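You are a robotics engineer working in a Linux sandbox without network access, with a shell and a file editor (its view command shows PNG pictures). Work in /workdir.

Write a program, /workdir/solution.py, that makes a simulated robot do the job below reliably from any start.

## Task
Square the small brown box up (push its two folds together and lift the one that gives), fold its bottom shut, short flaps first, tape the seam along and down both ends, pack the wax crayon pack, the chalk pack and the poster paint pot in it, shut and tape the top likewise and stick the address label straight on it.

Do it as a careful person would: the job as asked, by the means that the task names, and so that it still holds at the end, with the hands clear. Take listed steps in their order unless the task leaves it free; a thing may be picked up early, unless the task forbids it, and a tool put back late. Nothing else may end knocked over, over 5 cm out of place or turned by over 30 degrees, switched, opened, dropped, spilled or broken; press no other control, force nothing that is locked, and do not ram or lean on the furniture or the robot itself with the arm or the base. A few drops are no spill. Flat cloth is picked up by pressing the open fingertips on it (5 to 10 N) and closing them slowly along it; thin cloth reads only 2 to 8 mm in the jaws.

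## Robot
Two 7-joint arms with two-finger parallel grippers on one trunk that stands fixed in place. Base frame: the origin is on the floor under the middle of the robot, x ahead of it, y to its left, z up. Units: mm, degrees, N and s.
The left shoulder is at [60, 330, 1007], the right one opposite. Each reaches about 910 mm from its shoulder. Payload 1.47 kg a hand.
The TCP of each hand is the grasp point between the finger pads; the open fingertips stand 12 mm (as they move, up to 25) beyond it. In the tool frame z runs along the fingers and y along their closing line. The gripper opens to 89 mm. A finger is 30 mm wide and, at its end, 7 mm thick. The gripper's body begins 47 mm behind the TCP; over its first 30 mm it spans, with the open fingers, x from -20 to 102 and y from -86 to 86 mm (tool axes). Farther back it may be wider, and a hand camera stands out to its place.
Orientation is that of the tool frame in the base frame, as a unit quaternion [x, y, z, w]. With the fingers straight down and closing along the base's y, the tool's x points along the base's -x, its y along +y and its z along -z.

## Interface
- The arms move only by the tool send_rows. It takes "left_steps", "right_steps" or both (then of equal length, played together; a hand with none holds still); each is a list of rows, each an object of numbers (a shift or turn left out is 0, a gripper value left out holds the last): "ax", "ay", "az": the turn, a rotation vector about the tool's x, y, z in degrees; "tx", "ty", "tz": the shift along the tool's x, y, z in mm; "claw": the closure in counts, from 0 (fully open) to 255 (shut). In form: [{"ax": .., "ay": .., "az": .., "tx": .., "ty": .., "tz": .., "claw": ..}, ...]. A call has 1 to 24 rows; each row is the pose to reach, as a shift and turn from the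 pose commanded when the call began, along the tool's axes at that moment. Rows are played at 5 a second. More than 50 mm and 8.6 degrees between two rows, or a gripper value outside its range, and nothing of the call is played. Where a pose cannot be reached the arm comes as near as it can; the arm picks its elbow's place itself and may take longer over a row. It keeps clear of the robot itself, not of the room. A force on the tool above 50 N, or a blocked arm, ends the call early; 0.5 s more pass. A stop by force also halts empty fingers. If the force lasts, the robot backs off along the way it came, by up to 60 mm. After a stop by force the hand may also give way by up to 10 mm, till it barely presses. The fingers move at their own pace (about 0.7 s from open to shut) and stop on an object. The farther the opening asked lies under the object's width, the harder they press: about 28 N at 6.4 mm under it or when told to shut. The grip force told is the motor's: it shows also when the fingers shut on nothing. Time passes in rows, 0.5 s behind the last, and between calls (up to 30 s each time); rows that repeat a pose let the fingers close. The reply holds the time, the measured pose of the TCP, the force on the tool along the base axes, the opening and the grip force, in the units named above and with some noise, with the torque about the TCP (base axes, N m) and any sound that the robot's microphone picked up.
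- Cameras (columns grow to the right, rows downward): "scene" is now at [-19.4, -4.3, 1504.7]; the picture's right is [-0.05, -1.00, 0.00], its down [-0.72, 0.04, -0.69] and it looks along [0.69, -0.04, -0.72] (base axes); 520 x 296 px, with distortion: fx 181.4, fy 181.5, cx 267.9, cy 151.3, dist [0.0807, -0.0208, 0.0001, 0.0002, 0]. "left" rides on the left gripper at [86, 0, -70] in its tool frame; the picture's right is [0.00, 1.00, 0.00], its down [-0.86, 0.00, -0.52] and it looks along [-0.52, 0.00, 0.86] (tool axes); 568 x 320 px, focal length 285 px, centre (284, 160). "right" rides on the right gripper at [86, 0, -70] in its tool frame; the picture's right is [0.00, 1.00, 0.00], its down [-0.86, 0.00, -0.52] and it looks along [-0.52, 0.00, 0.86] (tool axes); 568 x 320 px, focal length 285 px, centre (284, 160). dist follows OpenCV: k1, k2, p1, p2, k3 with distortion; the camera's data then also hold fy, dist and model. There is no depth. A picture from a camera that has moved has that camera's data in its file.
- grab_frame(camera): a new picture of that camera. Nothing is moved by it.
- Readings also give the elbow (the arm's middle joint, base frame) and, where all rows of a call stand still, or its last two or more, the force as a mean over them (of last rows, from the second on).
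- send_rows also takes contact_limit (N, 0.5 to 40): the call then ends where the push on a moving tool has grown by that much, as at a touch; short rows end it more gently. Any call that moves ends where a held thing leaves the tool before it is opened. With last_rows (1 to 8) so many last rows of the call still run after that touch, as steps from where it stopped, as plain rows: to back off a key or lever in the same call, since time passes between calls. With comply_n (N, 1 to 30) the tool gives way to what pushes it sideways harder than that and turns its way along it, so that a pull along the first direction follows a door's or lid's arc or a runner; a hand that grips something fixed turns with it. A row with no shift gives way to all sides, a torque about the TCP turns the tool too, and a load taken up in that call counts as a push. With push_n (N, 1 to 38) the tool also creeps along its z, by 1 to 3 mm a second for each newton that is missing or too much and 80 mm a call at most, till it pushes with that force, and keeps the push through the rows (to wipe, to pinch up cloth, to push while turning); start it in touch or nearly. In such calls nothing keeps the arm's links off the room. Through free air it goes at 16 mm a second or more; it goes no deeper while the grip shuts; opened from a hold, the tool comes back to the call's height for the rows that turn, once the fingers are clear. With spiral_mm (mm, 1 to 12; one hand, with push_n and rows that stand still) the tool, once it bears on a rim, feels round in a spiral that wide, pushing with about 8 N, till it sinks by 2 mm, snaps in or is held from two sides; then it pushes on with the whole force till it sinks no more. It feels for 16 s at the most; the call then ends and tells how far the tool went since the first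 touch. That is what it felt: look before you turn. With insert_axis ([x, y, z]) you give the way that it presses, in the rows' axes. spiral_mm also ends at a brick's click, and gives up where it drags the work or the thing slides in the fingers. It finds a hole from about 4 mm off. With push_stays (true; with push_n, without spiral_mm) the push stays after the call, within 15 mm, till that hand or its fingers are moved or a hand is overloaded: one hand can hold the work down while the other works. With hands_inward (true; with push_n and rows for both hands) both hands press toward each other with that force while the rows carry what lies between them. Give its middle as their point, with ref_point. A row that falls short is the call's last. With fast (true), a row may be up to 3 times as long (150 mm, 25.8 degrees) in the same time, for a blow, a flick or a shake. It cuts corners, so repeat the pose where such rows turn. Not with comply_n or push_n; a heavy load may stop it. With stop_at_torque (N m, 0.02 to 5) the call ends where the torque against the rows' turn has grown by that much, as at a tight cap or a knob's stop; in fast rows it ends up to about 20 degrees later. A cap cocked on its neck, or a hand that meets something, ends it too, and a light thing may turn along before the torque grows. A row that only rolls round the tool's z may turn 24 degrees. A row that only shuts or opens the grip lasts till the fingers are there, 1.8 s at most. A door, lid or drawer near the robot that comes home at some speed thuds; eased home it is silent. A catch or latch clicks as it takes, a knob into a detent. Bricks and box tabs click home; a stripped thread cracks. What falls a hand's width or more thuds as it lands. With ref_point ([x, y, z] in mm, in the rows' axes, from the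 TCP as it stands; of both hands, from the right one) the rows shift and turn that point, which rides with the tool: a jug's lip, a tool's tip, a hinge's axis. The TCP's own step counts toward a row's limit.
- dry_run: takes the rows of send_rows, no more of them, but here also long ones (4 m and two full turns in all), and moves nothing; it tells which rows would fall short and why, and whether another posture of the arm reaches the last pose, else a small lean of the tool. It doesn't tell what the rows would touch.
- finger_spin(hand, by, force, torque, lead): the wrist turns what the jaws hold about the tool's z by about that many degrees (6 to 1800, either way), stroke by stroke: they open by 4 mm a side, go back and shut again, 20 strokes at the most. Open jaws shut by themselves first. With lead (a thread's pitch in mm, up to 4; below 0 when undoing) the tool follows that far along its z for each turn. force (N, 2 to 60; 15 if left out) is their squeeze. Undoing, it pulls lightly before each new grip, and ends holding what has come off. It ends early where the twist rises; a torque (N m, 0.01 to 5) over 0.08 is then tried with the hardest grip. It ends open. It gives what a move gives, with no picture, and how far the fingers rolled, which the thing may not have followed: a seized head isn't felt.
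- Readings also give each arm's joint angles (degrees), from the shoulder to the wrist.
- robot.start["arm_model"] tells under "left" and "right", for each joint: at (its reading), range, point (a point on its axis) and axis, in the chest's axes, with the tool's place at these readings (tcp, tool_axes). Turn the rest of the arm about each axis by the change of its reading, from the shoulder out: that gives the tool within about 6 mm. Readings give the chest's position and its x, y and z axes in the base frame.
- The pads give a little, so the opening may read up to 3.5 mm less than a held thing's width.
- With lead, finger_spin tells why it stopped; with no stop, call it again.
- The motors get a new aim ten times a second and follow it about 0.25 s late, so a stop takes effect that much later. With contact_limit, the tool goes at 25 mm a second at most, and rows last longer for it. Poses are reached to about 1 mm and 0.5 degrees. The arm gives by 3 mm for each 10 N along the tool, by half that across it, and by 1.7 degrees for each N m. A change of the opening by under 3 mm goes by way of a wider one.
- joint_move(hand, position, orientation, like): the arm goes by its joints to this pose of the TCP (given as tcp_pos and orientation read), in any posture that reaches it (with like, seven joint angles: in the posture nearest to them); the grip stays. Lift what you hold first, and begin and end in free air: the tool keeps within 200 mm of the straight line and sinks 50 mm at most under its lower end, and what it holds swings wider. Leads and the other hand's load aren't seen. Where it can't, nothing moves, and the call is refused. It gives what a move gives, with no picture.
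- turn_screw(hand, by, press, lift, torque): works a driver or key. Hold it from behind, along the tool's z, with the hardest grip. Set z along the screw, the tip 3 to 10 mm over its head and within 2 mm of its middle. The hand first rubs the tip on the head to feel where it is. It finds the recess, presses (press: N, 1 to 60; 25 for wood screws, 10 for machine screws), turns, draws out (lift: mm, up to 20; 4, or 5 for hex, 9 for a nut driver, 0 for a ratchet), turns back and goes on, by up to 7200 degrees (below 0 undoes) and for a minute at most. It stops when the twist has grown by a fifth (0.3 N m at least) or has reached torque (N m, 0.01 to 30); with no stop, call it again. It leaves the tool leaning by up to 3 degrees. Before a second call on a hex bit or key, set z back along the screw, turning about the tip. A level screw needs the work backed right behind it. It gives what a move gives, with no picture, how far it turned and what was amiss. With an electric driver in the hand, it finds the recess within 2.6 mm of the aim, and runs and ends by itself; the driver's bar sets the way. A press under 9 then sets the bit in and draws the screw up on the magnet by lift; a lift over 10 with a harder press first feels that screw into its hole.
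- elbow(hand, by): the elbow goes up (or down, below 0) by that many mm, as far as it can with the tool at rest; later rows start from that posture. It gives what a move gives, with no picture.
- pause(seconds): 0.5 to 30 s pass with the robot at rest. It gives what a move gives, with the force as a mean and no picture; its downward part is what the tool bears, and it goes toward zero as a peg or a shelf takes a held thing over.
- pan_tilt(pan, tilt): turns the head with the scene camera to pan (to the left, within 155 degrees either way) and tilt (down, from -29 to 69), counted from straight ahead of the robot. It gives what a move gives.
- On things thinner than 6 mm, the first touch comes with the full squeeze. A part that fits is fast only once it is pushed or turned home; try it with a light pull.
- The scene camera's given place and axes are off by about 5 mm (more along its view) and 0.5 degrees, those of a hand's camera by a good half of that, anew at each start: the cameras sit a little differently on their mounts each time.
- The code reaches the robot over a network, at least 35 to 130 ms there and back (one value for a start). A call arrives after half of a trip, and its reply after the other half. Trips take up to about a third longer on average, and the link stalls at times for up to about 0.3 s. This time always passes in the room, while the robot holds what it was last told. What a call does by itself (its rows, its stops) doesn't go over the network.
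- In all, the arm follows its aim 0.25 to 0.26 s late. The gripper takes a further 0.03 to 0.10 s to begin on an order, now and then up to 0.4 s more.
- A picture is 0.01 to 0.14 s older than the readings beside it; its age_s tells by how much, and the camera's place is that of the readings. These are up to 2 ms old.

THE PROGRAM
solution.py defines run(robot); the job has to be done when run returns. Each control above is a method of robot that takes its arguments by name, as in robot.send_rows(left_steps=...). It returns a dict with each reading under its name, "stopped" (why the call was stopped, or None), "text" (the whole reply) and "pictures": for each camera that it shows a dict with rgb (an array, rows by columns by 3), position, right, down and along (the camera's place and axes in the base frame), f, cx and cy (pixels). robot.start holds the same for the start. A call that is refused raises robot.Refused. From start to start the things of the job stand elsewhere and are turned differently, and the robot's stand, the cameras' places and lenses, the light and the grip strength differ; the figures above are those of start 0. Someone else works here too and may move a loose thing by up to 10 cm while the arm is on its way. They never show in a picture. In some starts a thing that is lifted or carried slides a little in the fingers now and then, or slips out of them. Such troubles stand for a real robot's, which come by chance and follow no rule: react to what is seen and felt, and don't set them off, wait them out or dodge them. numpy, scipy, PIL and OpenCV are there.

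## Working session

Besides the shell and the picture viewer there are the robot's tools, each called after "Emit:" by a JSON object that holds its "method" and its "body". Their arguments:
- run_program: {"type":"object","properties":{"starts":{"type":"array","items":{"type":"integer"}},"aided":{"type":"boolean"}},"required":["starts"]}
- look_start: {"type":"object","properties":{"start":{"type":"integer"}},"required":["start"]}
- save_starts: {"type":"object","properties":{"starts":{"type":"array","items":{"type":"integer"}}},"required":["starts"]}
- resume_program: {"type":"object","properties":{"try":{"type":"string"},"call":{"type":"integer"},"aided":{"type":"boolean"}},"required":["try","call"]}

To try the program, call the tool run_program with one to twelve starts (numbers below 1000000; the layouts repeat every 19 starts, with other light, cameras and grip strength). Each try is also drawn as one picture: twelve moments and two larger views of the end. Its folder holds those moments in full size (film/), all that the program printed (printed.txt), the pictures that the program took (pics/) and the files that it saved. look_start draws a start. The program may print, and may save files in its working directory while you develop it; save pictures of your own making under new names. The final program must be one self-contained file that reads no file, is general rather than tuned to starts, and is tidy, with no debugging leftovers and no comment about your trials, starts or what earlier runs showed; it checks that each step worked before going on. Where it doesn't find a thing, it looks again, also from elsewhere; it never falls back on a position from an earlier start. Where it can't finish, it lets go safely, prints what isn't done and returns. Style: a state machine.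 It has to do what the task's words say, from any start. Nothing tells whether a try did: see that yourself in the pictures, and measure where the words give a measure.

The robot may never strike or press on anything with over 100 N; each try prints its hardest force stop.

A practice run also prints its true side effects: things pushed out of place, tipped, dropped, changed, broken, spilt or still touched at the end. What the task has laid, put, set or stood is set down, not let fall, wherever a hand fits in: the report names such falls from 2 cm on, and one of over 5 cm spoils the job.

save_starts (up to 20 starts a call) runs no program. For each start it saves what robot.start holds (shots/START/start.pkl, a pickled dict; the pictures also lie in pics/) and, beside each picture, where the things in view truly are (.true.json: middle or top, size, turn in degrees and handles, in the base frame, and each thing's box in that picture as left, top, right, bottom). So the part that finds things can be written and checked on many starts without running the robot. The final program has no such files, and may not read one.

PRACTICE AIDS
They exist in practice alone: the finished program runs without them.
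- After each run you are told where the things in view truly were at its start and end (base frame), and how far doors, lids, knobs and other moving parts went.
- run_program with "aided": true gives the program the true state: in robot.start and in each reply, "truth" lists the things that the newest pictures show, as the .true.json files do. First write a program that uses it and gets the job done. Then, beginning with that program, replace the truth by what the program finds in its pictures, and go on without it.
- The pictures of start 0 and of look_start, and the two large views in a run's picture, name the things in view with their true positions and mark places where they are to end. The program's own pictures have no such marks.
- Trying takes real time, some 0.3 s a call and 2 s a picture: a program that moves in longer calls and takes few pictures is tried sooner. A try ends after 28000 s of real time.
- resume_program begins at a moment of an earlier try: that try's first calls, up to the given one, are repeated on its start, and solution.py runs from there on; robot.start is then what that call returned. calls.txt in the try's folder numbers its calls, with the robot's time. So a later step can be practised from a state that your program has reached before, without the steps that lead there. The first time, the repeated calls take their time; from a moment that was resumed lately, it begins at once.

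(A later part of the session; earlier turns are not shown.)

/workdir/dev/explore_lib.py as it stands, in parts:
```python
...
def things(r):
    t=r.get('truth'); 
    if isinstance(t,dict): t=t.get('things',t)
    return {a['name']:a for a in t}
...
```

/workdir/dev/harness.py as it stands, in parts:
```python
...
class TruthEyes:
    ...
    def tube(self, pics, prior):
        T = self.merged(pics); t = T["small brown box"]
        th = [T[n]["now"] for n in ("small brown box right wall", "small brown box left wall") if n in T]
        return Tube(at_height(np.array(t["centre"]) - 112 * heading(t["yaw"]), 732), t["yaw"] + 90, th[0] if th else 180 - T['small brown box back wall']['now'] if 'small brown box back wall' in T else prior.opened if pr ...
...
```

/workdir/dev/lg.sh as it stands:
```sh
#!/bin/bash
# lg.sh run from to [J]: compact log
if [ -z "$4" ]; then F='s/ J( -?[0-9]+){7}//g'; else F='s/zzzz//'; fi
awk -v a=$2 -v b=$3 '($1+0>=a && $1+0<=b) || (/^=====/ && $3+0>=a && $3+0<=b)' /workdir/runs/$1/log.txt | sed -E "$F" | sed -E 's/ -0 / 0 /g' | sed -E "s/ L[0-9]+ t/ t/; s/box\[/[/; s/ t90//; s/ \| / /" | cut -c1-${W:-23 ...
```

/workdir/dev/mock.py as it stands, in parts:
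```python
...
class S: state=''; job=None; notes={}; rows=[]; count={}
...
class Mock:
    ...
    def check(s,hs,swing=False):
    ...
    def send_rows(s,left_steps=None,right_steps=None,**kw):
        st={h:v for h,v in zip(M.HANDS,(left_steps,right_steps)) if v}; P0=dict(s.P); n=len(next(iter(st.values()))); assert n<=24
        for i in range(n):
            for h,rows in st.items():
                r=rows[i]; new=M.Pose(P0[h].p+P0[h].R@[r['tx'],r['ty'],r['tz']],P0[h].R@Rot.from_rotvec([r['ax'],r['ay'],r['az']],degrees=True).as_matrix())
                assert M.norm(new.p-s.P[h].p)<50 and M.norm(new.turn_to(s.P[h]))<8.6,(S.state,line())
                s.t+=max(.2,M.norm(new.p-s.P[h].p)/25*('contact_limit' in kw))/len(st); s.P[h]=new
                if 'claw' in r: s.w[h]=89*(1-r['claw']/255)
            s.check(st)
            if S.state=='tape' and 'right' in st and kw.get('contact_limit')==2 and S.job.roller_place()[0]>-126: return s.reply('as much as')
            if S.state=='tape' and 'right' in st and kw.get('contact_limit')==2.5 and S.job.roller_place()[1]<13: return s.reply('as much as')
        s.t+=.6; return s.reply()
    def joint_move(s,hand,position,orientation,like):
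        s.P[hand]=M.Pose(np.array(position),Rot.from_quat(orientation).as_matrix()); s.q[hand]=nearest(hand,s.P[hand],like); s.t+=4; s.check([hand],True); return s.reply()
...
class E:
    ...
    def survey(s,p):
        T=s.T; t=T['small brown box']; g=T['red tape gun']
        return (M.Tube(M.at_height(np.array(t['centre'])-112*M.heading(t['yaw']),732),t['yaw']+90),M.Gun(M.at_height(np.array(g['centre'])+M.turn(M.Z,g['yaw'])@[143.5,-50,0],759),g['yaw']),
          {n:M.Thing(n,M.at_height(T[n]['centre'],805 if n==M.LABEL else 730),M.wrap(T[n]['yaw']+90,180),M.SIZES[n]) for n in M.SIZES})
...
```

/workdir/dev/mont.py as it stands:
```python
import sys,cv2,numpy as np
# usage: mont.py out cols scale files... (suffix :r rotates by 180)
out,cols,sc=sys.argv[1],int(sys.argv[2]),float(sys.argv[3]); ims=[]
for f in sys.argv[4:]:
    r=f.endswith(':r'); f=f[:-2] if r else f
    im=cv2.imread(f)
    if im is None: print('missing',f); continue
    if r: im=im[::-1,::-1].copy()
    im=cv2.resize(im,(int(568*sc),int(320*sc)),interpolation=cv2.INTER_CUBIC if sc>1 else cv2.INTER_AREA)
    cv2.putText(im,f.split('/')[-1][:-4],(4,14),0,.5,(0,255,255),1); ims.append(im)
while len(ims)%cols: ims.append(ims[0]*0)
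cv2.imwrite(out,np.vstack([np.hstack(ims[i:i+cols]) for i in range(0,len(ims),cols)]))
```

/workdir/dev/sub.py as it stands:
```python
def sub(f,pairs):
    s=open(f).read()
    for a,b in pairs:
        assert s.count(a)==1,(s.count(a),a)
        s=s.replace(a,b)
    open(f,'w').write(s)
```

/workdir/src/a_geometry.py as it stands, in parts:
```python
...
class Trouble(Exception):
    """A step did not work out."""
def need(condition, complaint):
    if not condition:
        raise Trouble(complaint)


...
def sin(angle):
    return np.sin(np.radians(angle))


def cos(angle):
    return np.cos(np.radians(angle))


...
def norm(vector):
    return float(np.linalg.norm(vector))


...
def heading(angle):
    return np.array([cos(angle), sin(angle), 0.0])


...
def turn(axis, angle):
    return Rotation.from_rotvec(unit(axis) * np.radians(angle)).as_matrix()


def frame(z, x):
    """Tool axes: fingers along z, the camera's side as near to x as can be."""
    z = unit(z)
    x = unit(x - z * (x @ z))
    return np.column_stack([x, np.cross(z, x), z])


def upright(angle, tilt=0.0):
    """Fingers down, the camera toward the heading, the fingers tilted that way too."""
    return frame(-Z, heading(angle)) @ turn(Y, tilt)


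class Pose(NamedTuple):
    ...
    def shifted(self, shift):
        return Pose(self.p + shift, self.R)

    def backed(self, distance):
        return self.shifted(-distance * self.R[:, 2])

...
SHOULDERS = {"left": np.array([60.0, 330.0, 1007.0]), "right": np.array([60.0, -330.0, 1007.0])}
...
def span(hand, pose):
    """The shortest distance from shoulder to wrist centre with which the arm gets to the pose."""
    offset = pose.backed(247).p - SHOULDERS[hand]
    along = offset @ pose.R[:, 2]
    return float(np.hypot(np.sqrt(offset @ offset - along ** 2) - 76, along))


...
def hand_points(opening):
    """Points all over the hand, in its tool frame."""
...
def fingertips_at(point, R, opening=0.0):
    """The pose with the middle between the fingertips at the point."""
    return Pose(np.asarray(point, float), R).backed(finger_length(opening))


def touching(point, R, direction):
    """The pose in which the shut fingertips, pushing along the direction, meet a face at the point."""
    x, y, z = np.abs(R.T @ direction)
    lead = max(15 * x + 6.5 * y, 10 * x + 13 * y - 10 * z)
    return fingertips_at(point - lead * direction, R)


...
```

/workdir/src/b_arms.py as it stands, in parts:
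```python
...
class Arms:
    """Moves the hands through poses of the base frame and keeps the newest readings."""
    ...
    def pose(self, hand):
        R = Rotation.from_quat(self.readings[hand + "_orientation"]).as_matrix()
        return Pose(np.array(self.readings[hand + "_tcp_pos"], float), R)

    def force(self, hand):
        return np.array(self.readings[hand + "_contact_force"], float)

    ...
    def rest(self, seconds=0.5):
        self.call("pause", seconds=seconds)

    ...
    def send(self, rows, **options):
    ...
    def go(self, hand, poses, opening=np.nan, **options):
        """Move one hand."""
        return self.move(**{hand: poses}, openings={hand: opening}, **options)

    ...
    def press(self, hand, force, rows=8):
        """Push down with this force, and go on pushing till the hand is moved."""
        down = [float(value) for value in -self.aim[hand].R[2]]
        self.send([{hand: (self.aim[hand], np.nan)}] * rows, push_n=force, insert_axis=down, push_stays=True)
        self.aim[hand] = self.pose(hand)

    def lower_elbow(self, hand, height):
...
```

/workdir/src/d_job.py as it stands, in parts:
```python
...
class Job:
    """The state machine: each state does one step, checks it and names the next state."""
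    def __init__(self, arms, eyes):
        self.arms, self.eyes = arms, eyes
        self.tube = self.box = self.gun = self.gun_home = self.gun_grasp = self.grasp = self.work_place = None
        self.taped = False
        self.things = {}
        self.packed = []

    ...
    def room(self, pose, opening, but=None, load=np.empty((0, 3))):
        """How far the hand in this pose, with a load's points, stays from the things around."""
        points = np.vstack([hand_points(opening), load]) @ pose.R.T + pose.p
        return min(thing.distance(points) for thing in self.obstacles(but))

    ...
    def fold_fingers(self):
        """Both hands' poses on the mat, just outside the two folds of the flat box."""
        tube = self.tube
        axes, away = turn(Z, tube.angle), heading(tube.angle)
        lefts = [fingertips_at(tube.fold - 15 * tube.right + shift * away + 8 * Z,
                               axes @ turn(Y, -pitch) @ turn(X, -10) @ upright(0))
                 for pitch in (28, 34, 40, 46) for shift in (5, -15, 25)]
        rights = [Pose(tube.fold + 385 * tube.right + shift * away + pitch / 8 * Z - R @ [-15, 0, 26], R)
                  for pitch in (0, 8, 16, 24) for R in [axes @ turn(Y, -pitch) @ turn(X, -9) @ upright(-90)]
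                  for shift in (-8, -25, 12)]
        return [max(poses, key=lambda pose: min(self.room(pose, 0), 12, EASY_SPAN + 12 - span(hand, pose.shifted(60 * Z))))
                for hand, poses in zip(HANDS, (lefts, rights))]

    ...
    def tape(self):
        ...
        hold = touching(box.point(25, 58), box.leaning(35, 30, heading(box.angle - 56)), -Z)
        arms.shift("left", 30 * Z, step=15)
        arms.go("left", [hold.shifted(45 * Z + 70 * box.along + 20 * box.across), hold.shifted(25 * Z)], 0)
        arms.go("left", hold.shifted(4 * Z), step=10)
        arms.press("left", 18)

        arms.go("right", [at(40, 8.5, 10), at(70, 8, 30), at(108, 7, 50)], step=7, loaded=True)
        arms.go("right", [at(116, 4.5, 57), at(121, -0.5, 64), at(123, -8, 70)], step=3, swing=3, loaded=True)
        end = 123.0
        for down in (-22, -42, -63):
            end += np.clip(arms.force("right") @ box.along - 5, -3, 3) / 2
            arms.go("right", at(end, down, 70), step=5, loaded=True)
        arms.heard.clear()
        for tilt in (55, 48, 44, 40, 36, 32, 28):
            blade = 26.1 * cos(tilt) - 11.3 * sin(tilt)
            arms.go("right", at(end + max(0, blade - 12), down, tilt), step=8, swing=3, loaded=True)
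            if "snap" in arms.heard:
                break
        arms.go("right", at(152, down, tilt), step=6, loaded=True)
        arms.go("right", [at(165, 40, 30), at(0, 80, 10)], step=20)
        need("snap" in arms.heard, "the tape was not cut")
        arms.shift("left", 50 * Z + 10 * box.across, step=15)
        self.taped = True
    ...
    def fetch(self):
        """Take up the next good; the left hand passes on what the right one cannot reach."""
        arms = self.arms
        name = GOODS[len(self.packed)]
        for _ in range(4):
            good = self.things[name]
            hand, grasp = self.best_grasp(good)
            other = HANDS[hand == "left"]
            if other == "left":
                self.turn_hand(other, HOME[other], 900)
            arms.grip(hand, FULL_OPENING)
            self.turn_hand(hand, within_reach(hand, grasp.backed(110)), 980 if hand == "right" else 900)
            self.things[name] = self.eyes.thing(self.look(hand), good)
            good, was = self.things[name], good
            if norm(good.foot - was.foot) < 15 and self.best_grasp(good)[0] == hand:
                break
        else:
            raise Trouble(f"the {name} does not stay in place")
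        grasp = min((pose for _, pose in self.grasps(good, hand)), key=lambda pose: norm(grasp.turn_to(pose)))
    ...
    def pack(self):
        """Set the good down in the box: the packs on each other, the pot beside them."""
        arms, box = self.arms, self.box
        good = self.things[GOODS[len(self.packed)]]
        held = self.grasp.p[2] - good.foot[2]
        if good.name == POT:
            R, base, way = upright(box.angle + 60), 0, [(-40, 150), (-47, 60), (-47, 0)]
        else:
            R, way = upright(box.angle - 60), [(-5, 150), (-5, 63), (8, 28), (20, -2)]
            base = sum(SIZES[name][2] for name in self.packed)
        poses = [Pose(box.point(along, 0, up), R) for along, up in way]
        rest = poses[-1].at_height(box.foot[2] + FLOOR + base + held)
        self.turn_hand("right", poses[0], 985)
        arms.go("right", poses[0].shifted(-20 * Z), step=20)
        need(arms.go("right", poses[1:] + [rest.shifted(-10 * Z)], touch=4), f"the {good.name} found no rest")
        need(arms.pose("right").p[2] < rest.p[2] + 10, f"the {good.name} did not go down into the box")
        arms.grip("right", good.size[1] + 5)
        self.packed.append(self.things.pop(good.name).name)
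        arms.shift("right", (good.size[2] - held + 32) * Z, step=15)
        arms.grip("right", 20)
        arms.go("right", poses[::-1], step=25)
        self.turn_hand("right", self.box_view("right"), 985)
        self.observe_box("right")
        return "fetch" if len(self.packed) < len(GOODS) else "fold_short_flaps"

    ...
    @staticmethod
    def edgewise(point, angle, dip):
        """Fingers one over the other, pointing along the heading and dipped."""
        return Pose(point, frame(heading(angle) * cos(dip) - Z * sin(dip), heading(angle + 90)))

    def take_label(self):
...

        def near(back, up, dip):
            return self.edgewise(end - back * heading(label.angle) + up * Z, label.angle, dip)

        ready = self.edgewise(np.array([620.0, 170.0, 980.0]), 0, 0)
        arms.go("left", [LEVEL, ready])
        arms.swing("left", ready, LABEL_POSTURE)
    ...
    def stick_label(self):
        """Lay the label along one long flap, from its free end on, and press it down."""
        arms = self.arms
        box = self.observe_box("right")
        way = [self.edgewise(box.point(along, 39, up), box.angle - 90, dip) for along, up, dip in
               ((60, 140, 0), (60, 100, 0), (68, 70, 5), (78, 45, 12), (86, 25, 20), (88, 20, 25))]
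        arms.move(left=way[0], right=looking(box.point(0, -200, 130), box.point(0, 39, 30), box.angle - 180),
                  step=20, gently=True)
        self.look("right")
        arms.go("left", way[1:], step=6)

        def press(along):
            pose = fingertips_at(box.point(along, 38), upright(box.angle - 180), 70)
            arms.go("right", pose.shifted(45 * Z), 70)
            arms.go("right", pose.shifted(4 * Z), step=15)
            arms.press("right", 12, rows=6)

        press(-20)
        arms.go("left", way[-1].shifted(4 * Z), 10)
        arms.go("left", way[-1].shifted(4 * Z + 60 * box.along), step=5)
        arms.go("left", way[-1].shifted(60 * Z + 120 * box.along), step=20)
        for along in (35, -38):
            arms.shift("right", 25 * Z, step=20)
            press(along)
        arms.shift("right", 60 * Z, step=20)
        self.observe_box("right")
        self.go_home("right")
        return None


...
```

```bash
cd /workdir && dev/lg.sh 044_start5 20 27; for r in runs/04*_start*; do echo $r $(grep -A8 "===== square_up" $r/log.txt | grep TOUCH | head -2 | sed -E 's/ J( -?[0-9]+){7}//g' | cut -d'|' -f2); done; dev/lg.sh 044_start0 176 230
```

```text
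20 t45 |l 779 -77 911 F 0 -0 0 w89 |r 555 -432 932 F 0 0 0 w89 
21 t46 |l 782 -83 908 F -1 0 0 w89 |r 556 -432 930 F -1 0 0 w89 
22 LOOK v022_square_up_r rw=2
23 LOOK v023_square_up_l [714 -195 734] y-122 t0 rw=2
24 t48 |l 790 -88 781 F 0 0 -1 w0 |r 557 -432 781 F -1 0 0 w0 [714 -195 734] y-122 t0 rw=2
25 t49 |l 790 -89 768 F -1 1 0 w0 [714 -195 734] y-122 t0 rw=2 TOUCH
26 LOOK v026_square_up_l [714 -195 734] y-122 t0 rw=2
27 LOOK v027_square_up_r [714 -195 734] y-122 t0 rw=2
runs/040_start0
runs/041_start0 l 695 -57 761 F 1 1 0 w0 r 649 -468 758 F -0 0 0 w0
runs/041_start9 l 666 -166 761 F 0 1 0 w0 r 572 -570 758 F 0 0 -0 w0
runs/042_start0 l 695 -57 761 F 0 -1 -0 w0 r 649 -468 758 F -2 0 0 w0
runs/042_start9 l 666 -166 761 F 0 1 0 w0 r 571 -570 758 F 0 0 0 w0
runs/043_start0 l 695 -57 761 F 0 1 1 w0 r 649 -468 758 F -0 0 -0 w0
runs/043_start1 l 657 -161 761 F 0 -0 0 w0 r 634 -576 758 F -0 -1 0 w0
runs/043_start9 l 666 -165 761 F -0 0 0 w0 r 571 -569 758 F -0 0 0 w0
runs/044_start0 l 695 -57 761 F -0 -0 0 w0 r 648 -468 758 F -0 -0 2 w0
runs/044_start5 l 790 -89 768 F -1 1 -0 w0
176 LOOK v176_spread_flaps_r [669 -177 784] y-33 bb=90 bt=-8 ft=-9 lb=90 lt=18 rb=90 rw=88
===== fetch 176
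177 t409 |l 589 331 1060 F 0 0 0 w12 [669 -177 784] y-33 bb=90 bt=-8 ft=-9 lb=90 lt=18 rb=90 rw=88
178 t410 |r 570 -334 1046 F 0 0 1 w89 [669 -177 784] y-33 bb=90 bt=-8 ft=-9 lb=90 lt=18 rb=90 rw=88
179 t415 |r 602 -4 980 F 0 0 -1 w89 [669 -177 784] y-33 bb=90 bt=-8 fb=90 ft=-9 lb=90 lt=18
180 t418 |r 602 17 871 F 0 -0 0 w89 [669 -177 784] y-33 bb=90 bt=-8 fb=90 ft=-9 lb=90 lt=18 rb=90
181 LOOK v181_fetch_r [669 -177 784] y-33 bb=90 fb=90 ft=-9 lb=90 lt=18
182 t419 |r 604 15 810 F 0 0 1 w77 [669 -177 784] y-33 bb=90 fb=90 ft=-9 lb=90 lt=18
183 t421 |r 601 16 762 F 1 1 0 w77 [669 -177 784] y-33 bb=90 fb=90 ft=-9 lb=90 lt=18
184 t423 |r 601 15 763 F 0 -0 0 w55 [669 -177 784] y-33 bb=90 fb=90 ft=-9 lb=90 lt=18
185 t425 |r 603 17 840 F 0 0 -1 w55 [669 -177 784] y-33 bb=90 fb=90 ft=-9 lb=90 lt=18
===== pack 185
186 t429 |r 634 -244 989 F 1 0 -0 w55 [669 -177 784] y-33 bb=90 fb=90 ft=-9 lb=90 lt=18
187 t430 |r 635 -245 967 F 0 -1 -1 w55 [669 -177 784] y-33 bb=90 fb=90 ft=-9 lb=90 lt=18
188 t439 |r 612 -233 773 F 1 0 0 w55 [669 -177 784] y-33 bb=90 fb=90 ft=-9 lb=90 lt=18 TOUCH
189 t440 |r 612 -232 773 F 1 0 0 w60 [669 -177 784] y-33 bb=90 fb=90 ft=-9 lb=90 lt=18
190 t441 |r 611 -233 793 F 0 -1 0 w60 [669 -177 784] y-33 bb=90 fb=90 ft=-9 lb=90 lt=18
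191 t442 |r 611 -233 793 F 1 0 -0 w20 [669 -177 784] y-33 bb=90 fb=90 ft=-9 lb=90 lt=18
192 t445 |r 634 -246 986 F 0 -0 0 w20 [669 -177 784] y-33 bb=90 fb=90 ft=-9 lb=90 lt=18
193 t450 |r 571 -332 1043 F 1 0 0 w20 [669 -177 784] y-33 bb=90 fb=90 ft=-9 lb=90 lt=18
194 t452 |r 567 -337 1048 F 0 0 -1 w20 [669 -177 784] y-33 bb=90 fb=90 ft=-9 lb=90 lt=18
195 t453 |r 567 -338 1047 F 0 -0 0 w89 [669 -177 784] y-33 bb=90 fb=90 ft=-9 lb=90 lt=18
196 LOOK v196_pack_r [669 -177 784] y-33 bb=90 bt=-8 ft=-9 lb=90 lt=18 rb=90 rw=88
===== fetch 196
197 t455 |l 590 330 1060 F 0 0 0 w89 [669 -177 784] y-33 bb=90 bt=-8 ft=-9 lb=90 lt=18 rb=90 rw=88
198 t458 |l 627 155 874 F 0 -0 1 w89 [669 -177 784] y-33 bb=90 bt=-8 ft=-9 lt=18 rb=90 rw=88
199 LOOK v199_fetch_l [669 -177 784] y-33 bb=90 bt=-8 ft=-9 lt=18 rb=90 rw=88
200 t459 |l 628 155 809 F 2 -1 0 w70 [669 -177 784] y-33 bb=90 bt=-8 ft=-9 lt=18 rb=90 rw=88
201 t462 |l 626 155 765 F 0 -0 0 w70 [669 -177 784] y-33 bb=90 bt=-8 ft=-9 lt=18 rb=90 rw=88
202 t464 |l 626 154 765 F 0 1 -1 w48 [669 -177 784] y-33 bb=90 bt=-8 ft=-9 lt=18 rb=90 rw=88
203 t465 |l 627 156 844 F 0 1 -1 w48 [669 -177 784] y-33 bb=90 bt=-8 ft=-9 lt=18 rb=90 rw=88
===== pass_on 203
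204 t468 |l 560 19 864 F 0 -1 0 w48 [669 -177 784] y-33 bt=-8 fb=90 ft=-9 lb=90 lt=18 rw=88
205 t470 |l 561 20 775 F 0 0 -0 w48 [669 -177 784] y-33 bb=90 bt=-8 fb=90 ft=-9 lb=90 lt=18
206 t471 |l 560 20 765 F 0 0 1 w48 [669 -177 784] y-33 bb=90 bt=-8 fb=90 ft=-9 lb=90 lt=18 TOUCH
207 t472 |l 560 20 765 F 0 0 0 w62 [669 -177 784] y-33 bb=90 bt=-8 fb=90 ft=-9 lb=90 lt=18
208 t473 |l 560 20 833 F 0 0 0 w62 [669 -177 784] y-33 bt=-8 fb=90 ft=-9 lb=90 lt=18 rw=88
===== fetch 208
209 t478 |l 590 331 1060 F 0 0 0 w62 [669 -177 784] y-33 bb=90 bt=-8 ft=-9 lb=90 lt=18 rb=90 rw=88
210 t479 |r 567 -338 1047 F 0 0 0 w89 [669 -177 784] y-33 bb=90 bt=-8 ft=-9 lb=90 lt=18 rb=90 rw=88
211 t484 |r 584 -4 981 F 1 0 0 w89 [669 -177 784] y-33 bb=90 bt=-8 fb=90 ft=-9 lb=90 lt=18
212 t487 |r 585 21 875 F 0 -0 -1 w89 [669 -177 784] y-33 bb=90 bt=-8 fb=90 ft=-9 lb=90 lt=18 rb=90
213 LOOK v213_fetch_r [669 -177 784] y-33 bb=90 fb=90 lb=90 lt=18
214 t488 |r 585 20 809 F 0 1 1 w70 [669 -177 784] y-33 bb=90 fb=90 lb=90 lt=18
215 t490 |r 584 20 763 F 0 -0 0 w70 [669 -177 784] y-33 bb=90 fb=90 lb=90 lt=18
216 t492 |r 584 20 763 F 0 -1 0 w48 [669 -177 784] y-33 bb=90 fb=90 lb=90 lt=18
217 t494 |r 584 18 844 F 0 0 -1 w48 [669 -177 784] y-33 bb=90 fb=90 lb=90 lt=18
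===== pack 217
218 t499 |r 635 -245 988 F 0 0 -1 w48 [669 -177 784] y-33 bb=90 fb=90 lb=90 lt=18
219 t500 |r 633 -245 967 F -1 0 -1 w48 [669 -177 784] y-33 bb=90 fb=90 lb=90 lt=18
220 t507 |r 611 -230 810 F 0 -1 0 w48 [669 -177 784] y-33 bb=90 fb=90 lb=90 lt=18 TOUCH
221 LOOK v221_pack_l [669 -177 784] y-33 bb=90 fb=90 lb=90 lt=18
222 LOOK v222_pack_r [669 -177 784] y-33 bb=90 fb=90 ft=-9 lb=90 lt=18 rb=90
```

```bash
cd /workdir && cat > /tmp/p.py <<'EOF'
from sub import sub
sub('/workdir/src/b_arms.py',[('''        self.send([{hand: (self.aim[hand], np.nan)}] * rows, push_n=force, insert_axis=down, push_stays=True)
        self.aim[hand] = self.pose(hand)
''','''        for _ in range(4):
            reply = self.send([{hand: (self.aim[hand], np.nan)}] * rows, push_n=force, insert_axis=down, push_stays=True)
            self.aim[hand] = self.pose(hand)
            if not reply["stopped"] and self.force(hand)[2] > 0.7 * force:
                return
        raise Trouble(f"the {hand} hand found nothing to press on")
''')])
sub('/workdir/src/d_job.py',[
('''        lefts = [fingertips_at(tube.fold - 15 * tube.right + shift * away + 8 * Z,
                               axes @ turn(Y, -pitch) @ turn(X, -10) @ upright(0))
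''','''        lefts = [touching(tube.fold - 15 * tube.right + shift * away,
                          axes @ turn(Y, -pitch) @ turn(X, -10) @ upright(0), -Z)
'''),
('''        end = 123.0
        for down in (-22, -42, -63):
''','''        end = 123.0
        while arms.force("right")[2] > 0.5:     # the roller still rests on the edge
            end += 3
            need(end < 140, "the roller did not get round the near edge")
            arms.go("right", at(end, -8, 70), step=3, loaded=True)
        for down in (-22, -42, -63):
'''),
('''        need(arms.pose("right").p[2] < rest.p[2] + 10, f"the {good.name} did not go down into the box")
''','''        need(arms.pose("right").p[2] < rest.p[2] + 26, f"the {good.name} did not go down into the box")
'''),
('''    def edgewise(point, angle, dip):
        """Fingers one over the other, pointing along the heading and dipped."""
        return Pose(point, frame(heading(angle) * cos(dip) - Z * sin(dip), heading(angle + 90)))
''','''    def edgewise(point, angle, dip, skew):
        """Fingers one over the other on a sheet that runs along the heading and dips, skew to it."""
        return Pose(point, turn(Z, angle) @ turn(Y, dip) @ turn(Z, skew) @ frame(X, Y))
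'''),
('''        def near(back, up, dip):
            return self.edgewise(end - back * heading(label.angle) + up * Z, label.angle, dip)

        ready = self.edgewise(np.array([620.0, 170.0, 980.0]), 0, 0)
''','''        self.skew = next((skew for skew in range(0, -40, -5) if norm(
            self.edgewise(end, label.angle, 15, skew).backed(255).p - SHOULDERS["left"]) < 580), -40)

        def near(back, up, dip):
            return self.edgewise(end - back * heading(label.angle) + up * Z, label.angle, dip, self.skew)

        ready = self.edgewise(np.array([620.0, 170.0, 980.0]), 0, 0, 0)
'''),
('''box.angle - 90, dip) for along, up, dip in''','''box.angle - 90, dip, self.skew) for along, up, dip in'''),
('''        self.taped = False
''','''        self.taped, self.skew = False, 0
'''),
])
EOF
dev/py /tmp/p.py && dev/py dev/mock.py 0 1 2 3 4 5 6 7 8 9 10 11 12 13 14 15 16 17 18 2>&1 | grep -E "==|label|Error|Trace|square" | cut -c1-170
```

```text
Traceback (most recent call last):
== 0 t 182 calls 74 pics 12 relays 0 guns 0 y -234.81730376948684
Traceback (most recent call last):
== 1 t 181 calls 74 pics 12 relays 0 guns 0 y -255.0
Traceback (most recent call last):
== 2 t 183 calls 75 pics 12 relays 0 guns 0 y -230.7146023568809
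Traceback (most recent call last):
== 3 t 181 calls 74 pics 12 relays 0 guns 0 y -235.98857713672936
Traceback (most recent call last):
== 4 t 185 calls 75 pics 12 relays 0 guns 0 y -255.0
   square_up1 r tape roll -7 L578 
Traceback (most recent call last):
== 5 t 184 calls 75 pics 12 relays 0 guns 0 y -230.60360721173197
   square_up1 l span 639 L578 
   square_up1 l label feeder -11 L578 
   square_up1 l address label 3 L578 
Traceback (most recent call last):
== 6 t 181 calls 74 pics 12 relays 0 guns 0 y -255.0
Traceback (most recent call last):
== 7 t 182 calls 75 pics 12 relays 0 guns 0 y -237.86058147591564
Traceback (most recent call last):
== 8 t 181 calls 74 pics 12 relays 0 guns 0 y -244.07662554463536
Traceback (most recent call last):
== 9 t 182 calls 74 pics 12 relays 0 guns 0 y -255.0
Traceback (most recent call last):
== 10 t 181 calls 74 pics 12 relays 0 guns 0 y -232.0
   square_up1 r tape roll 9 L578 
Traceback (most recent call last):
== 11 t 181 calls 74 pics 12 relays 0 guns 0 y -255.0
Traceback (most recent call last):
== 12 t 182 calls 74 pics 12 relays 0 guns 0 y -190.0
   square_up1 l wax crayon pack 9 L578 
Traceback (most recent call last):
== 13 t 181 calls 74 pics 12 relays 0 guns 0 y -248.95431202643215
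   square_up1 l wax crayon pack 4 L578 
Traceback (most recent call last):
== 14 t 183 calls 75 pics 12 relays 0 guns 0 y -255.0
   square_up1 r tape roll 9 L578 
Traceback (most recent call last):
== 15 t 183 calls 75 pics 12 relays 0 guns 0 y -190.0
Traceback (most recent call last):
== 16 t 181 calls 74 pics 12 relays 0 guns 0 y -232.0
   square_up1 l wax crayon pack 4 L578 
   square_up1 r tape roll 9 L578 
Traceback (most recent call last):
== 17 t 182 calls 74 pics 12 relays 0 guns 0 y -255.0
Traceback (most recent call last):
== 18 t 182 calls 74 pics 12 relays 0 guns 0 y -255.0
```

```bash
cd /workdir && cat > /tmp/p.py <<'EOF'
from sub import sub
sub('/workdir/dev/mock.py',[
("        s.t+=.6; return s.reply()\n","""        s.t+=.6; r=s.reply()
        if 'push_n' in kw: r[next(iter(st))+'_contact_force']=np.array([0,0,kw['push_n']*1.])
        return r
"""),
("            s.check(st)\n            if S.state=='tape' and 'right' in st and kw.get('contact_limit')==2 ","""            if S.state=='square_up' and kw.get('contact_limit')==3 and len(st)==1:
                h=next(iter(st)); low=(M.hand_points(0)@s.P[h].R.T+s.P[h].p)[:,2].min()
                if low<731.5: s.P[h]=s.P[h].shifted((732-low)*M.Z); s.check(st); return s.reply('as much as')
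            s.check(st)
            if S.state=='tape' and 'right' in st and kw.get('contact_limit')==2 """),
])
EOF
dev/py /tmp/p.py && dev/py dev/mock.py 0 1 2 3 4 5 6 7 8 9 10 11 12 13 14 15 16 17 18 2>&1 | grep -E "==|label|Error|Trace|square" | cut -c1-170
```

```text
== 0 t 814 calls 344 pics 39 relays 2 guns 2 y -234.81730376948684
   take_label1 l label feeder 6 L1080 
== 1 t 838 calls 349 pics 40 relays 1 guns 3 y -255.0
   take_label1 l label feeder 3 L1080 
== 2 t 877 calls 371 pics 43 relays 2 guns 4 y -230.7146023568809
   take_label1 l label feeder 6 L1080 
== 3 t 852 calls 357 pics 40 relays 3 guns 2 y -235.98857713672936
   take_label1 l label feeder 6 L1080 
== 4 t 846 calls 348 pics 39 relays 2 guns 2 y -255.0
   square_up1 r tape roll 1 L578 
   pass_on1 l address label 9 L1023 
   take_label1 l label feeder 6 L1080 
== 5 t 855 calls 359 pics 41 relays 2 guns 3 y -230.60360721173197
   square_up1 l span 637 L578 
   square_up1 l label feeder -7 L578 
   square_up1 l address label 2 L578 
   take_label1 l label feeder 6 L1080 
== 6 t 886 calls 379 pics 44 relays 3 guns 4 y -255.0
   take_label1 l label feeder 6 L1080 
== 7 t 890 calls 380 pics 44 relays 3 guns 4 y -237.86058147591564
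   take_label1 l label feeder 6 L1080 
== 8 t 867 calls 368 pics 43 relays 2 guns 4 y -244.07662554463536
   fetch2 l address label 2 L989 
   fetch2 l label feeder 2 L989 
   take_label1 l label feeder 6 L1080 
== 9 t 860 calls 359 pics 42 relays 1 guns 4 y -255.0
   take_label1 l label feeder 7 L1080 
== 10 t 829 calls 345 pics 39 relays 2 guns 2 y -232.0
   take_label1 l label feeder 6 L1080 
== 11 t 803 calls 333 pics 38 relays 1 guns 2 y -255.0
   fetch2 l label feeder 1 L989 
   take_label1 l label feeder 6 L1080 
== 12 t 812 calls 343 pics 39 relays 2 guns 2 y -190.0
   take_label1 l label feeder 6 L1080 
== 13 t 841 calls 354 pics 40 relays 3 guns 2 y -248.95431202643215
   take_label1 l label feeder 6 L1080 
== 14 t 796 calls 334 pics 38 relays 1 guns 2 y -255.0
   fetch1 r address label 7 L989 
   take_label1 l label feeder 6 L1080 
== 15 t 837 calls 355 pics 40 relays 3 guns 2 y -190.0
   take_label1 l label feeder 6 L1080 
== 16 t 792 calls 333 pics 38 relays 1 guns 2 y -232.0
   take_label1 l label feeder 6 L1080 
== 17 t 828 calls 347 pics 40 relays 1 guns 3 y -255.0
   take_label1 l label feeder 6 L1080 
== 18 t 842 calls 355 pics 40 relays 3 guns 2 y -255.0
   take_label1 l label feeder 6 L1080 
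```

```bash
cd /workdir && ls runs/044_start5 runs/044_start5/film | head -60; cat dev/tab.py | head -30; dev/py dev/tab.py 2>/dev/null | head -24
```

```text
runs/044_start5:
calls.txt
film
film.png
log.txt
mem_000_survey.txt
mem_019_square_up.txt
pics
printed.txt
solution.py
v004_survey_r.pkl
v004_survey_r.png
v005_survey_l.pkl
v005_survey_l.png
v007_survey_r.pkl
v007_survey_r.png
v010_survey_r.pkl
v010_survey_r.png
v014_survey_l.pkl
v014_survey_l.png
v017_survey_l.pkl
v017_survey_l.png
v022_square_up_r.pkl
v022_square_up_r.png
v023_square_up_l.pkl
v023_square_up_l.png
v026_square_up_l.pkl
v026_square_up_l.png
v027_square_up_r.pkl
v027_square_up_r.png

runs/044_start5/film:
00_0s.png
01_7s.png
02_7s.png
03_13s.png
04_20s.png
05_20s.png
06_28s.png
07_28s.png
08_35s.png
09_45s.png
10_45s.png
11_50s.png
import json,glob,numpy as np,cv2
np.set_printoptions(precision=0,suppress=True,linewidth=200)
def truth(i):
    T={}
    for f in glob.glob(f'/workdir/shots/{i}/pics/*.true.json'):
        for t in json.load(open(f))['things']: T[t['name']]=t
    import pickle,os
    for f in glob.glob(f'/workdir/runs/01[02]_start{i}/*.pkl'):
        for t in pickle.load(open(f,'rb'))['truth'] or []: T.setdefault(t['name'],t)
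    return T
if __name__=='__main__':
  ims=[]
  for i in range(19):
    T=truth(i); b=T['small brown box']; c=np.array(b['centre'][:2]); y=np.radians(b['yaw']); e=-np.array([np.cos(y),np.sin(y)])
    A=c+110*e; C=c-260*e
    im=np.full((330,540,3),255,np.uint8)
    P=lambda p:(int((330-p[1])*.5),int((1050-p[0])*.5))
    a=np.array([e[1],-e[0]])
    cv2.polylines(im,[np.array([P(q) for q in (A+125*a,A-125*a,C-125*a,C+125*a)])],True,(0,80,160))
    for n,t in T.items():
        if 'box' in n or 'size' not in t: continue
        yy=np.radians(t['yaw']); u=np.array([np.cos(yy),np.sin(yy)]); v=np.array([-u[1],u[0]]); s=t['size']; cc=np.array(t['centre'][:2])
        cv2.polylines(im,[np.array([P(cc+k*u*s[0]/2+l*v*s[1]/2) for k,l in((1,1),(1,-1),(-1,-1),(-1,1))])],True,(0,0,0))
    for r in(725,830): cv2.circle(im,P((60,330)),r//2,(255,0,0)); cv2.circle(im,P((60,-330)),r//2,(0,160,0))
    for x in range(400,1001,100): cv2.putText(im,str(x),(0,P((x,0))[1]),0,.35,(0,0,0))
    for x in range(-700,301,100): cv2.putText(im,str(x),(P((0,x))[0]-10,325),0,.3,(0,0,0))
    cv2.putText(im,str(i),(500,20),0,.6,(0,0,255)); ims.append(im)
    print(i,'A',A,'C',C,'yaw',b['yaw'],'reachL',np.hypot(*(A-[60,330])).round(),'reachR',np.hypot(*(C-[60,-330])).round(),[ (n[:5],t['centre'][:2],t['yaw']) for n,t in T.items() if 'feeder' in n or 'tape' in n])
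  ims.append(ims[0]*0)
  cv2.imwrite('m.png',np.vstack([np.hstack(ims[i:i+4]) for i in range(0,20,4)]))
0 A [701. -78.] C [ 675. -447.] yaw -94.0 reachL 760.0 reachR 626.0 [('red t', [708.0, -544.0], 6.0), ('label', [849.0, 35.0], -92.0)]
1 A [ 662. -183.] C [ 642. -553.] yaw -93.0 reachL 791.0 reachR 623.0 [('red t', [703.0, -668.0], 11.0), ('label', [807.0, -21.0], -72.0)]
2 A [686. -74.] C [ 719. -443.] yaw -85.0 reachL 746.0 reachR 668.0 [('red t', [768.0, -568.0], 7.0), ('label', [859.0, 16.0], -108.0)]
3 A [640. -79.] C [ 647. -449.] yaw -89.0 reachL 710.0 reachR 598.0 [('red t', [735.0, -565.0], 10.0), ('label', [844.0, 58.0], -90.0)]
4 A [ 587. -182.] C [ 778. -499.] yaw -59.0 reachL 735.0 reachR 738.0 [('red t', [706.0, -617.0], 0.0), ('label', [686.0, 70.0], -91.0)]
5 A [ 772. -102.] C [ 576. -415.] yaw -122.0 reachL 833.0 reachR 523.0 [('red t', [753.0, -559.0], 21.0), ('label', [798.0, 54.0], -80.0)]
6 A [ 646. -127.] C [ 659. -497.] yaw -88.0 reachL 743.0 reachR 622.0 [('label', [804.0, 43.0], -78.0), ('red t', [769.0, -567.0], 12.0)]
7 A [645. -84.] C [ 709. -448.] yaw -80.0 reachL 716.0 reachR 660.0 [('red t', [779.0, -549.0], 20.0), ('label', [876.0, 45.0], -94.0)]
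8 A [693. -89.] C [ 635. -455.] yaw -99.0 reachL 759.0 reachR 589.0 [('red t', [764.0, -553.0], 12.0), ('label', [839.0, 50.0], -92.0)]
9 A [ 668. -188.] C [ 585. -548.] yaw -103.0 reachL 798.0 reachR 568.0 [('red t', [785.0, -664.0], 21.0), ('label', [848.0, -73.0], -122.0)]
10 A [673. -75.] C [ 673. -445.] yaw -90.0 reachL 735.0 reachR 624.0 [('label', [804.0, 40.0], -90.0), ('red t', [707.0, -551.0], 10.0)]
11 A [ 630. -176.] C [ 630. -546.] yaw -90.0 reachL 762.0 reachR 610.0 [('red t', [710.0, -622.0], 6.0), ('label', [785.0, 43.0], -103.0)]
12 A [666. -31.] C [ 646. -401.] yaw -93.0 reachL 705.0 reachR 591.0 [('red t', [706.0, -477.0], 11.0), ('label', [775.0, 93.0], -84.0)]
13 A [656. -92.] C [ 669. -462.] yaw -88.0 reachL 730.0 reachR 623.0 [('red t', [731.0, -536.0], 9.0), ('label', [846.0, 46.0], -102.0)]
14 A [ 591. -152.] C [ 649. -518.] yaw -81.0 reachL 717.0 reachR 618.0 [('red t', [692.0, -607.0], 1.0), ('label', [712.0, -1.0], -94.0)]
15 A [653.  -3.] C [ 679. -372.] yaw -86.0 reachL 681.0 reachR 621.0 [('label', [797.0, 143.0], -79.0), ('red t', [739.0, -446.0], 14.0)]
16 A [673. -75.] C [ 673. -445.] yaw -90.0 reachL 735.0 reachR 624.0 [('label', [804.0, 40.0], -90.0)]
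17 A [ 615. -214.] C [ 622. -584.] yaw -89.0 reachL 777.0 reachR 616.0 [('red t', [694.0, -665.0], 10.0), ('label', [843.0, -54.0], -101.0)]
18 A [ 664. -113.] C [ 638. -482.] yaw -94.0 reachL 749.0 reachR 598.0 [('red t', [697.0, -578.0], 10.0), ('label', [820.0, 34.0], -110.0)]
```

```bash
cd /workdir && dev/py dev/mont.py m.png 2 1.3 runs/044_start5/film/11_50s.png runs/044_start5/v026_square_up_l.png runs/044_start5/v023_square_up_l.png runs/044_start5/v017_survey_l.png
```

```text
(no output)
```

View /workdir/m.png

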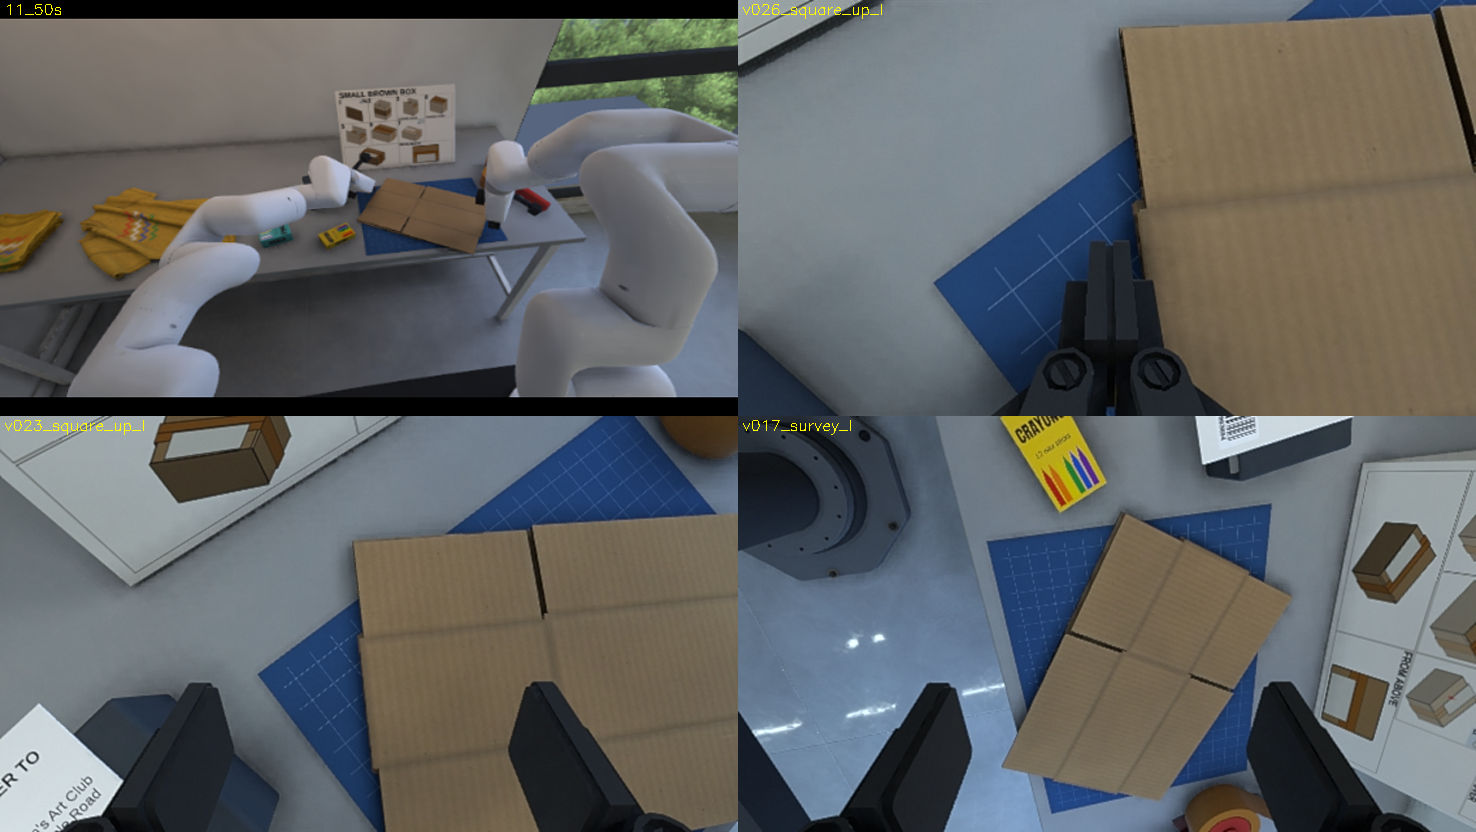

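```bash
cd /workdir && cat > /tmp/p.py <<'EOF'
from mock import *
from mock import M
X,Y,Z=M.X,M.Y,M.Z
for i in (5,4):
  r=Mock(i); job=M.Job(M.Arms(r),E(i)); job.tube,job.gun,job.things=job.eyes.survey(0); tube=job.tube
  print(job.things[M.FEEDER],job.things[M.LABEL],tube)
  axes,away=M.turn(Z,tube.angle),M.heading(tube.angle)
  if i==5:
   for yaw in (0,15,-15,25):
    for lean in (-10,0):
     for pitch in (28,34,40,46):
      o=[]
      for shift in (25,5,-15,-30):
        p=M.touching(tube.fold-15*tube.right+shift*away,axes@M.turn(Z,yaw)@M.turn(Y,-pitch)@M.turn(X,lean)@M.upright(0),-Z)
        o.append('%4.0f/%3.0f'%(job.room(p,0),M.span('left',p.shifted(22*Z))))
      print(yaw,lean,pitch,*o)
  l,rr=job.fold_fingers(); print(l.p,rr.p, job.room(l,0), job.room(rr,0))
EOF
dev/py /tmp/p.py; grep -h -B1 -A14 '"label feeder"' shots/5/pics/*scene.true.json | tr -d ' \n'
```

```text
Thing(name='label feeder', foot=array([798.,  54., 730.]), angle=10.0, size=(118, 120, 75)) Thing(name='address label', foot=array([797.,  54., 805.]), angle=10.0, size=(164, 70, 0)) Tube(fold=array([ 773., -100.,  732.]), angle=-32.0, opened=2.0)
0 -10 28    3/669   -6/649  -13/629  -11/614
0 -10 34   -2/650  -10/630  -14/610  -12/595
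0 -10 40   -7/634  -13/615  -13/595  -11/580
0 -10 46  -11/622  -14/603  -13/583  -12/568
0 0 28   14/664    1/644   -4/624   -5/610
0 0 34    7/646   -4/626   -4/606   -3/591
0 0 40    0/630   -4/610   -4/591   -4/576
0 0 46   -4/619   -4/599   -5/579   -5/565
15 -10 28    5/660   -3/640   -5/620   -6/605
15 -10 34    1/642   -3/622   -6/603   -7/588
15 -10 40   -2/628   -4/608   -4/588   -4/573
15 -10 46    0/617   -4/597   -5/578    1/563
15 0 28   19/667    9/647    5/628    2/613
15 0 34   15/649    9/629    4/609    1/594
15 0 40   14/634    9/614    4/594    7/579
15 0 46   14/622    9/602    4/583   12/568
-15 -10 28    0/686   -3/666  -10/646  -20/631
-15 -10 34   -9/667   -7/647  -13/628  -20/613
-15 -10 40  -12/651  -11/632  -19/612  -21/597
-15 -10 46  -13/639  -15/619  -24/599  -21/585
-15 0 28    4/670    1/650   -7/630  -10/615
-15 0 34    1/651   -4/632  -12/612  -11/597
-15 0 40   -1/636   -9/617  -16/597  -12/582
-15 0 46   -8/625  -14/605  -16/585  -12/571
25 -10 28   10/659    4/639   -2/619   -2/604
25 -10 34   11/643    5/623   -2/603    3/588
25 -10 40   10/629    4/609   -0/589    6/575
25 -10 46   11/619    5/599    2/580    7/565
25 0 28   26/674   18/654    9/634    5/619
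25 0 34   26/657   18/637   10/617   11/602
25 0 40   26/642   18/622   10/602   17/587
25 0 46   26/630   18/611   13/591   20/576
[791. -88. 762.] [ 557. -431.  760.] -7.438314489785263 132.0989543790936
Thing(name='label feeder', foot=array([686.,  70., 730.]), angle=-1.0, size=(118, 120, 75)) Thing(name='address label', foot=array([685.,  70., 805.]), angle=-1.0, size=(164, 70, 0)) Tube(fold=array([ 586., -180.,  732.]), angle=31.0, opened=2.0)
[ 570. -167.  763.] [ 780. -525.  761.] 94.52169761653192 0.592718988677646
```

```bash
cd /workdir && ls runs/044_start5/*.png runs/010_start5 | head -40; cat dev/vis.py; cat dev/mont.py; dev/py - <<'EOF'
import cv2
ims=[]
for f,c in (('runs/044_start5/v005_survey_l.png',None),('runs/044_start5/v014_survey_l.png',None),('runs/044_start0/v005_survey_l.png',None),('runs/044_start0/v014_survey_l.png',None)):
    im=cv2.imread('/workdir/'+f); ims.append(cv2.resize(im,None,fx=1.3,fy=1.3,interpolation=cv2.INTER_CUBIC))
import numpy as np
cv2.imwrite('/workdir/m.png',np.vstack([np.hstack(ims[:2]),np.hstack(ims[2:])]))
EOF
```

```text
runs/044_start5/film.png
runs/044_start5/v004_survey_r.png
runs/044_start5/v005_survey_l.png
runs/044_start5/v007_survey_r.png
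runs/044_start5/v010_survey_r.png
runs/044_start5/v014_survey_l.png
runs/044_start5/v017_survey_l.png
runs/044_start5/v022_square_up_r.png
runs/044_start5/v023_square_up_l.png
runs/044_start5/v026_square_up_l.png
runs/044_start5/v027_square_up_r.png

runs/010_start5:
calls.txt
film
film.png
l1.pkl
l1.png
pics
printed.txt
r1.pkl
r1.png
r2.pkl
r2.png
sc.pkl
sc.png
solution.py
import numpy as np, cv2, pickle
np.set_printoptions(precision=1,suppress=True,linewidth=160)
def L(n): return pickle.load(open(n+'.pkl','rb'))
def proj(p,P):
    d=np.asarray(P,float)-p['position']; z=d@p['along']
    x,y=(d@p['right'])/z,(d@p['down'])/z
    if 'dist' in p:
        r=x*x+y*y; k=1+p['dist'][0]*r+p['dist'][1]*r*r; x,y=x*k,y*k
    return np.stack([p['cx']+p['f']*x,p['cy']+p['f']*y],-1)
def ray(p,u,v):
    return p['along']+p['right']*(u-p['cx'])/p['f']+p['down']*(v-p['cy'])/p['f']
def onz(p,u,v,z):
    d=ray(p,u,v); return p['position']+d*(z-p['position'][2])/d[2]
def ortho(p,z,x0,x1,y0,y1,s):
    xs=np.arange(x1,x0,-1/s); ys=np.arange(y1,y0,-1/s)
    P=np.stack([*np.meshgrid(xs,ys,indexing='ij'),np.full((len(xs),len(ys)),z)],-1)
    uv=(proj(p,P)-.5).astype(np.float32)
    im=cv2.remap(p['rgb'][:,:,::-1],uv[...,0],uv[...,1],cv2.INTER_CUBIC)
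    im=np.clip(im*1.5,0,255).astype(np.uint8)
    st=20 if s<5 else 10
    for x in range(int(np.ceil(x0/st))*st+st,int(x1),st):
        r=int((x1-x)*s); im[r,::4]=(0,255,0); cv2.putText(im,str(x),(0,r-2),0,.4,(0,255,255))
    for y in range(int(np.ceil(y0/st))*st+st,int(y1),st):
        c=int((y1-y)*s); im[::4,c]=(0,255,0); cv2.putText(im,str(y),(c,10),0,.35,(0,255,255))
    return im
import sys,cv2,numpy as np
# usage: mont.py out cols scale files... (suffix :r rotates by 180)
out,cols,sc=sys.argv[1],int(sys.argv[2]),float(sys.argv[3]); ims=[]
for f in sys.argv[4:]:
    r=f.endswith(':r'); f=f[:-2] if r else f
    im=cv2.imread(f)
    if im is None: print('missing',f); continue
    if r: im=im[::-1,::-1].copy()
    im=cv2.resize(im,(int(568*sc),int(320*sc)),interpolation=cv2.INTER_CUBIC if sc>1 else cv2.INTER_AREA)
    cv2.putText(im,f.split('/')[-1][:-4],(4,14),0,.5,(0,255,255),1); ims.append(im)
while len(ims)%cols: ims.append(ims[0]*0)
cv2.imwrite(out,np.vstack([np.hstack(ims[i:i+cols]) for i in range(0,len(ims),cols)]))
```

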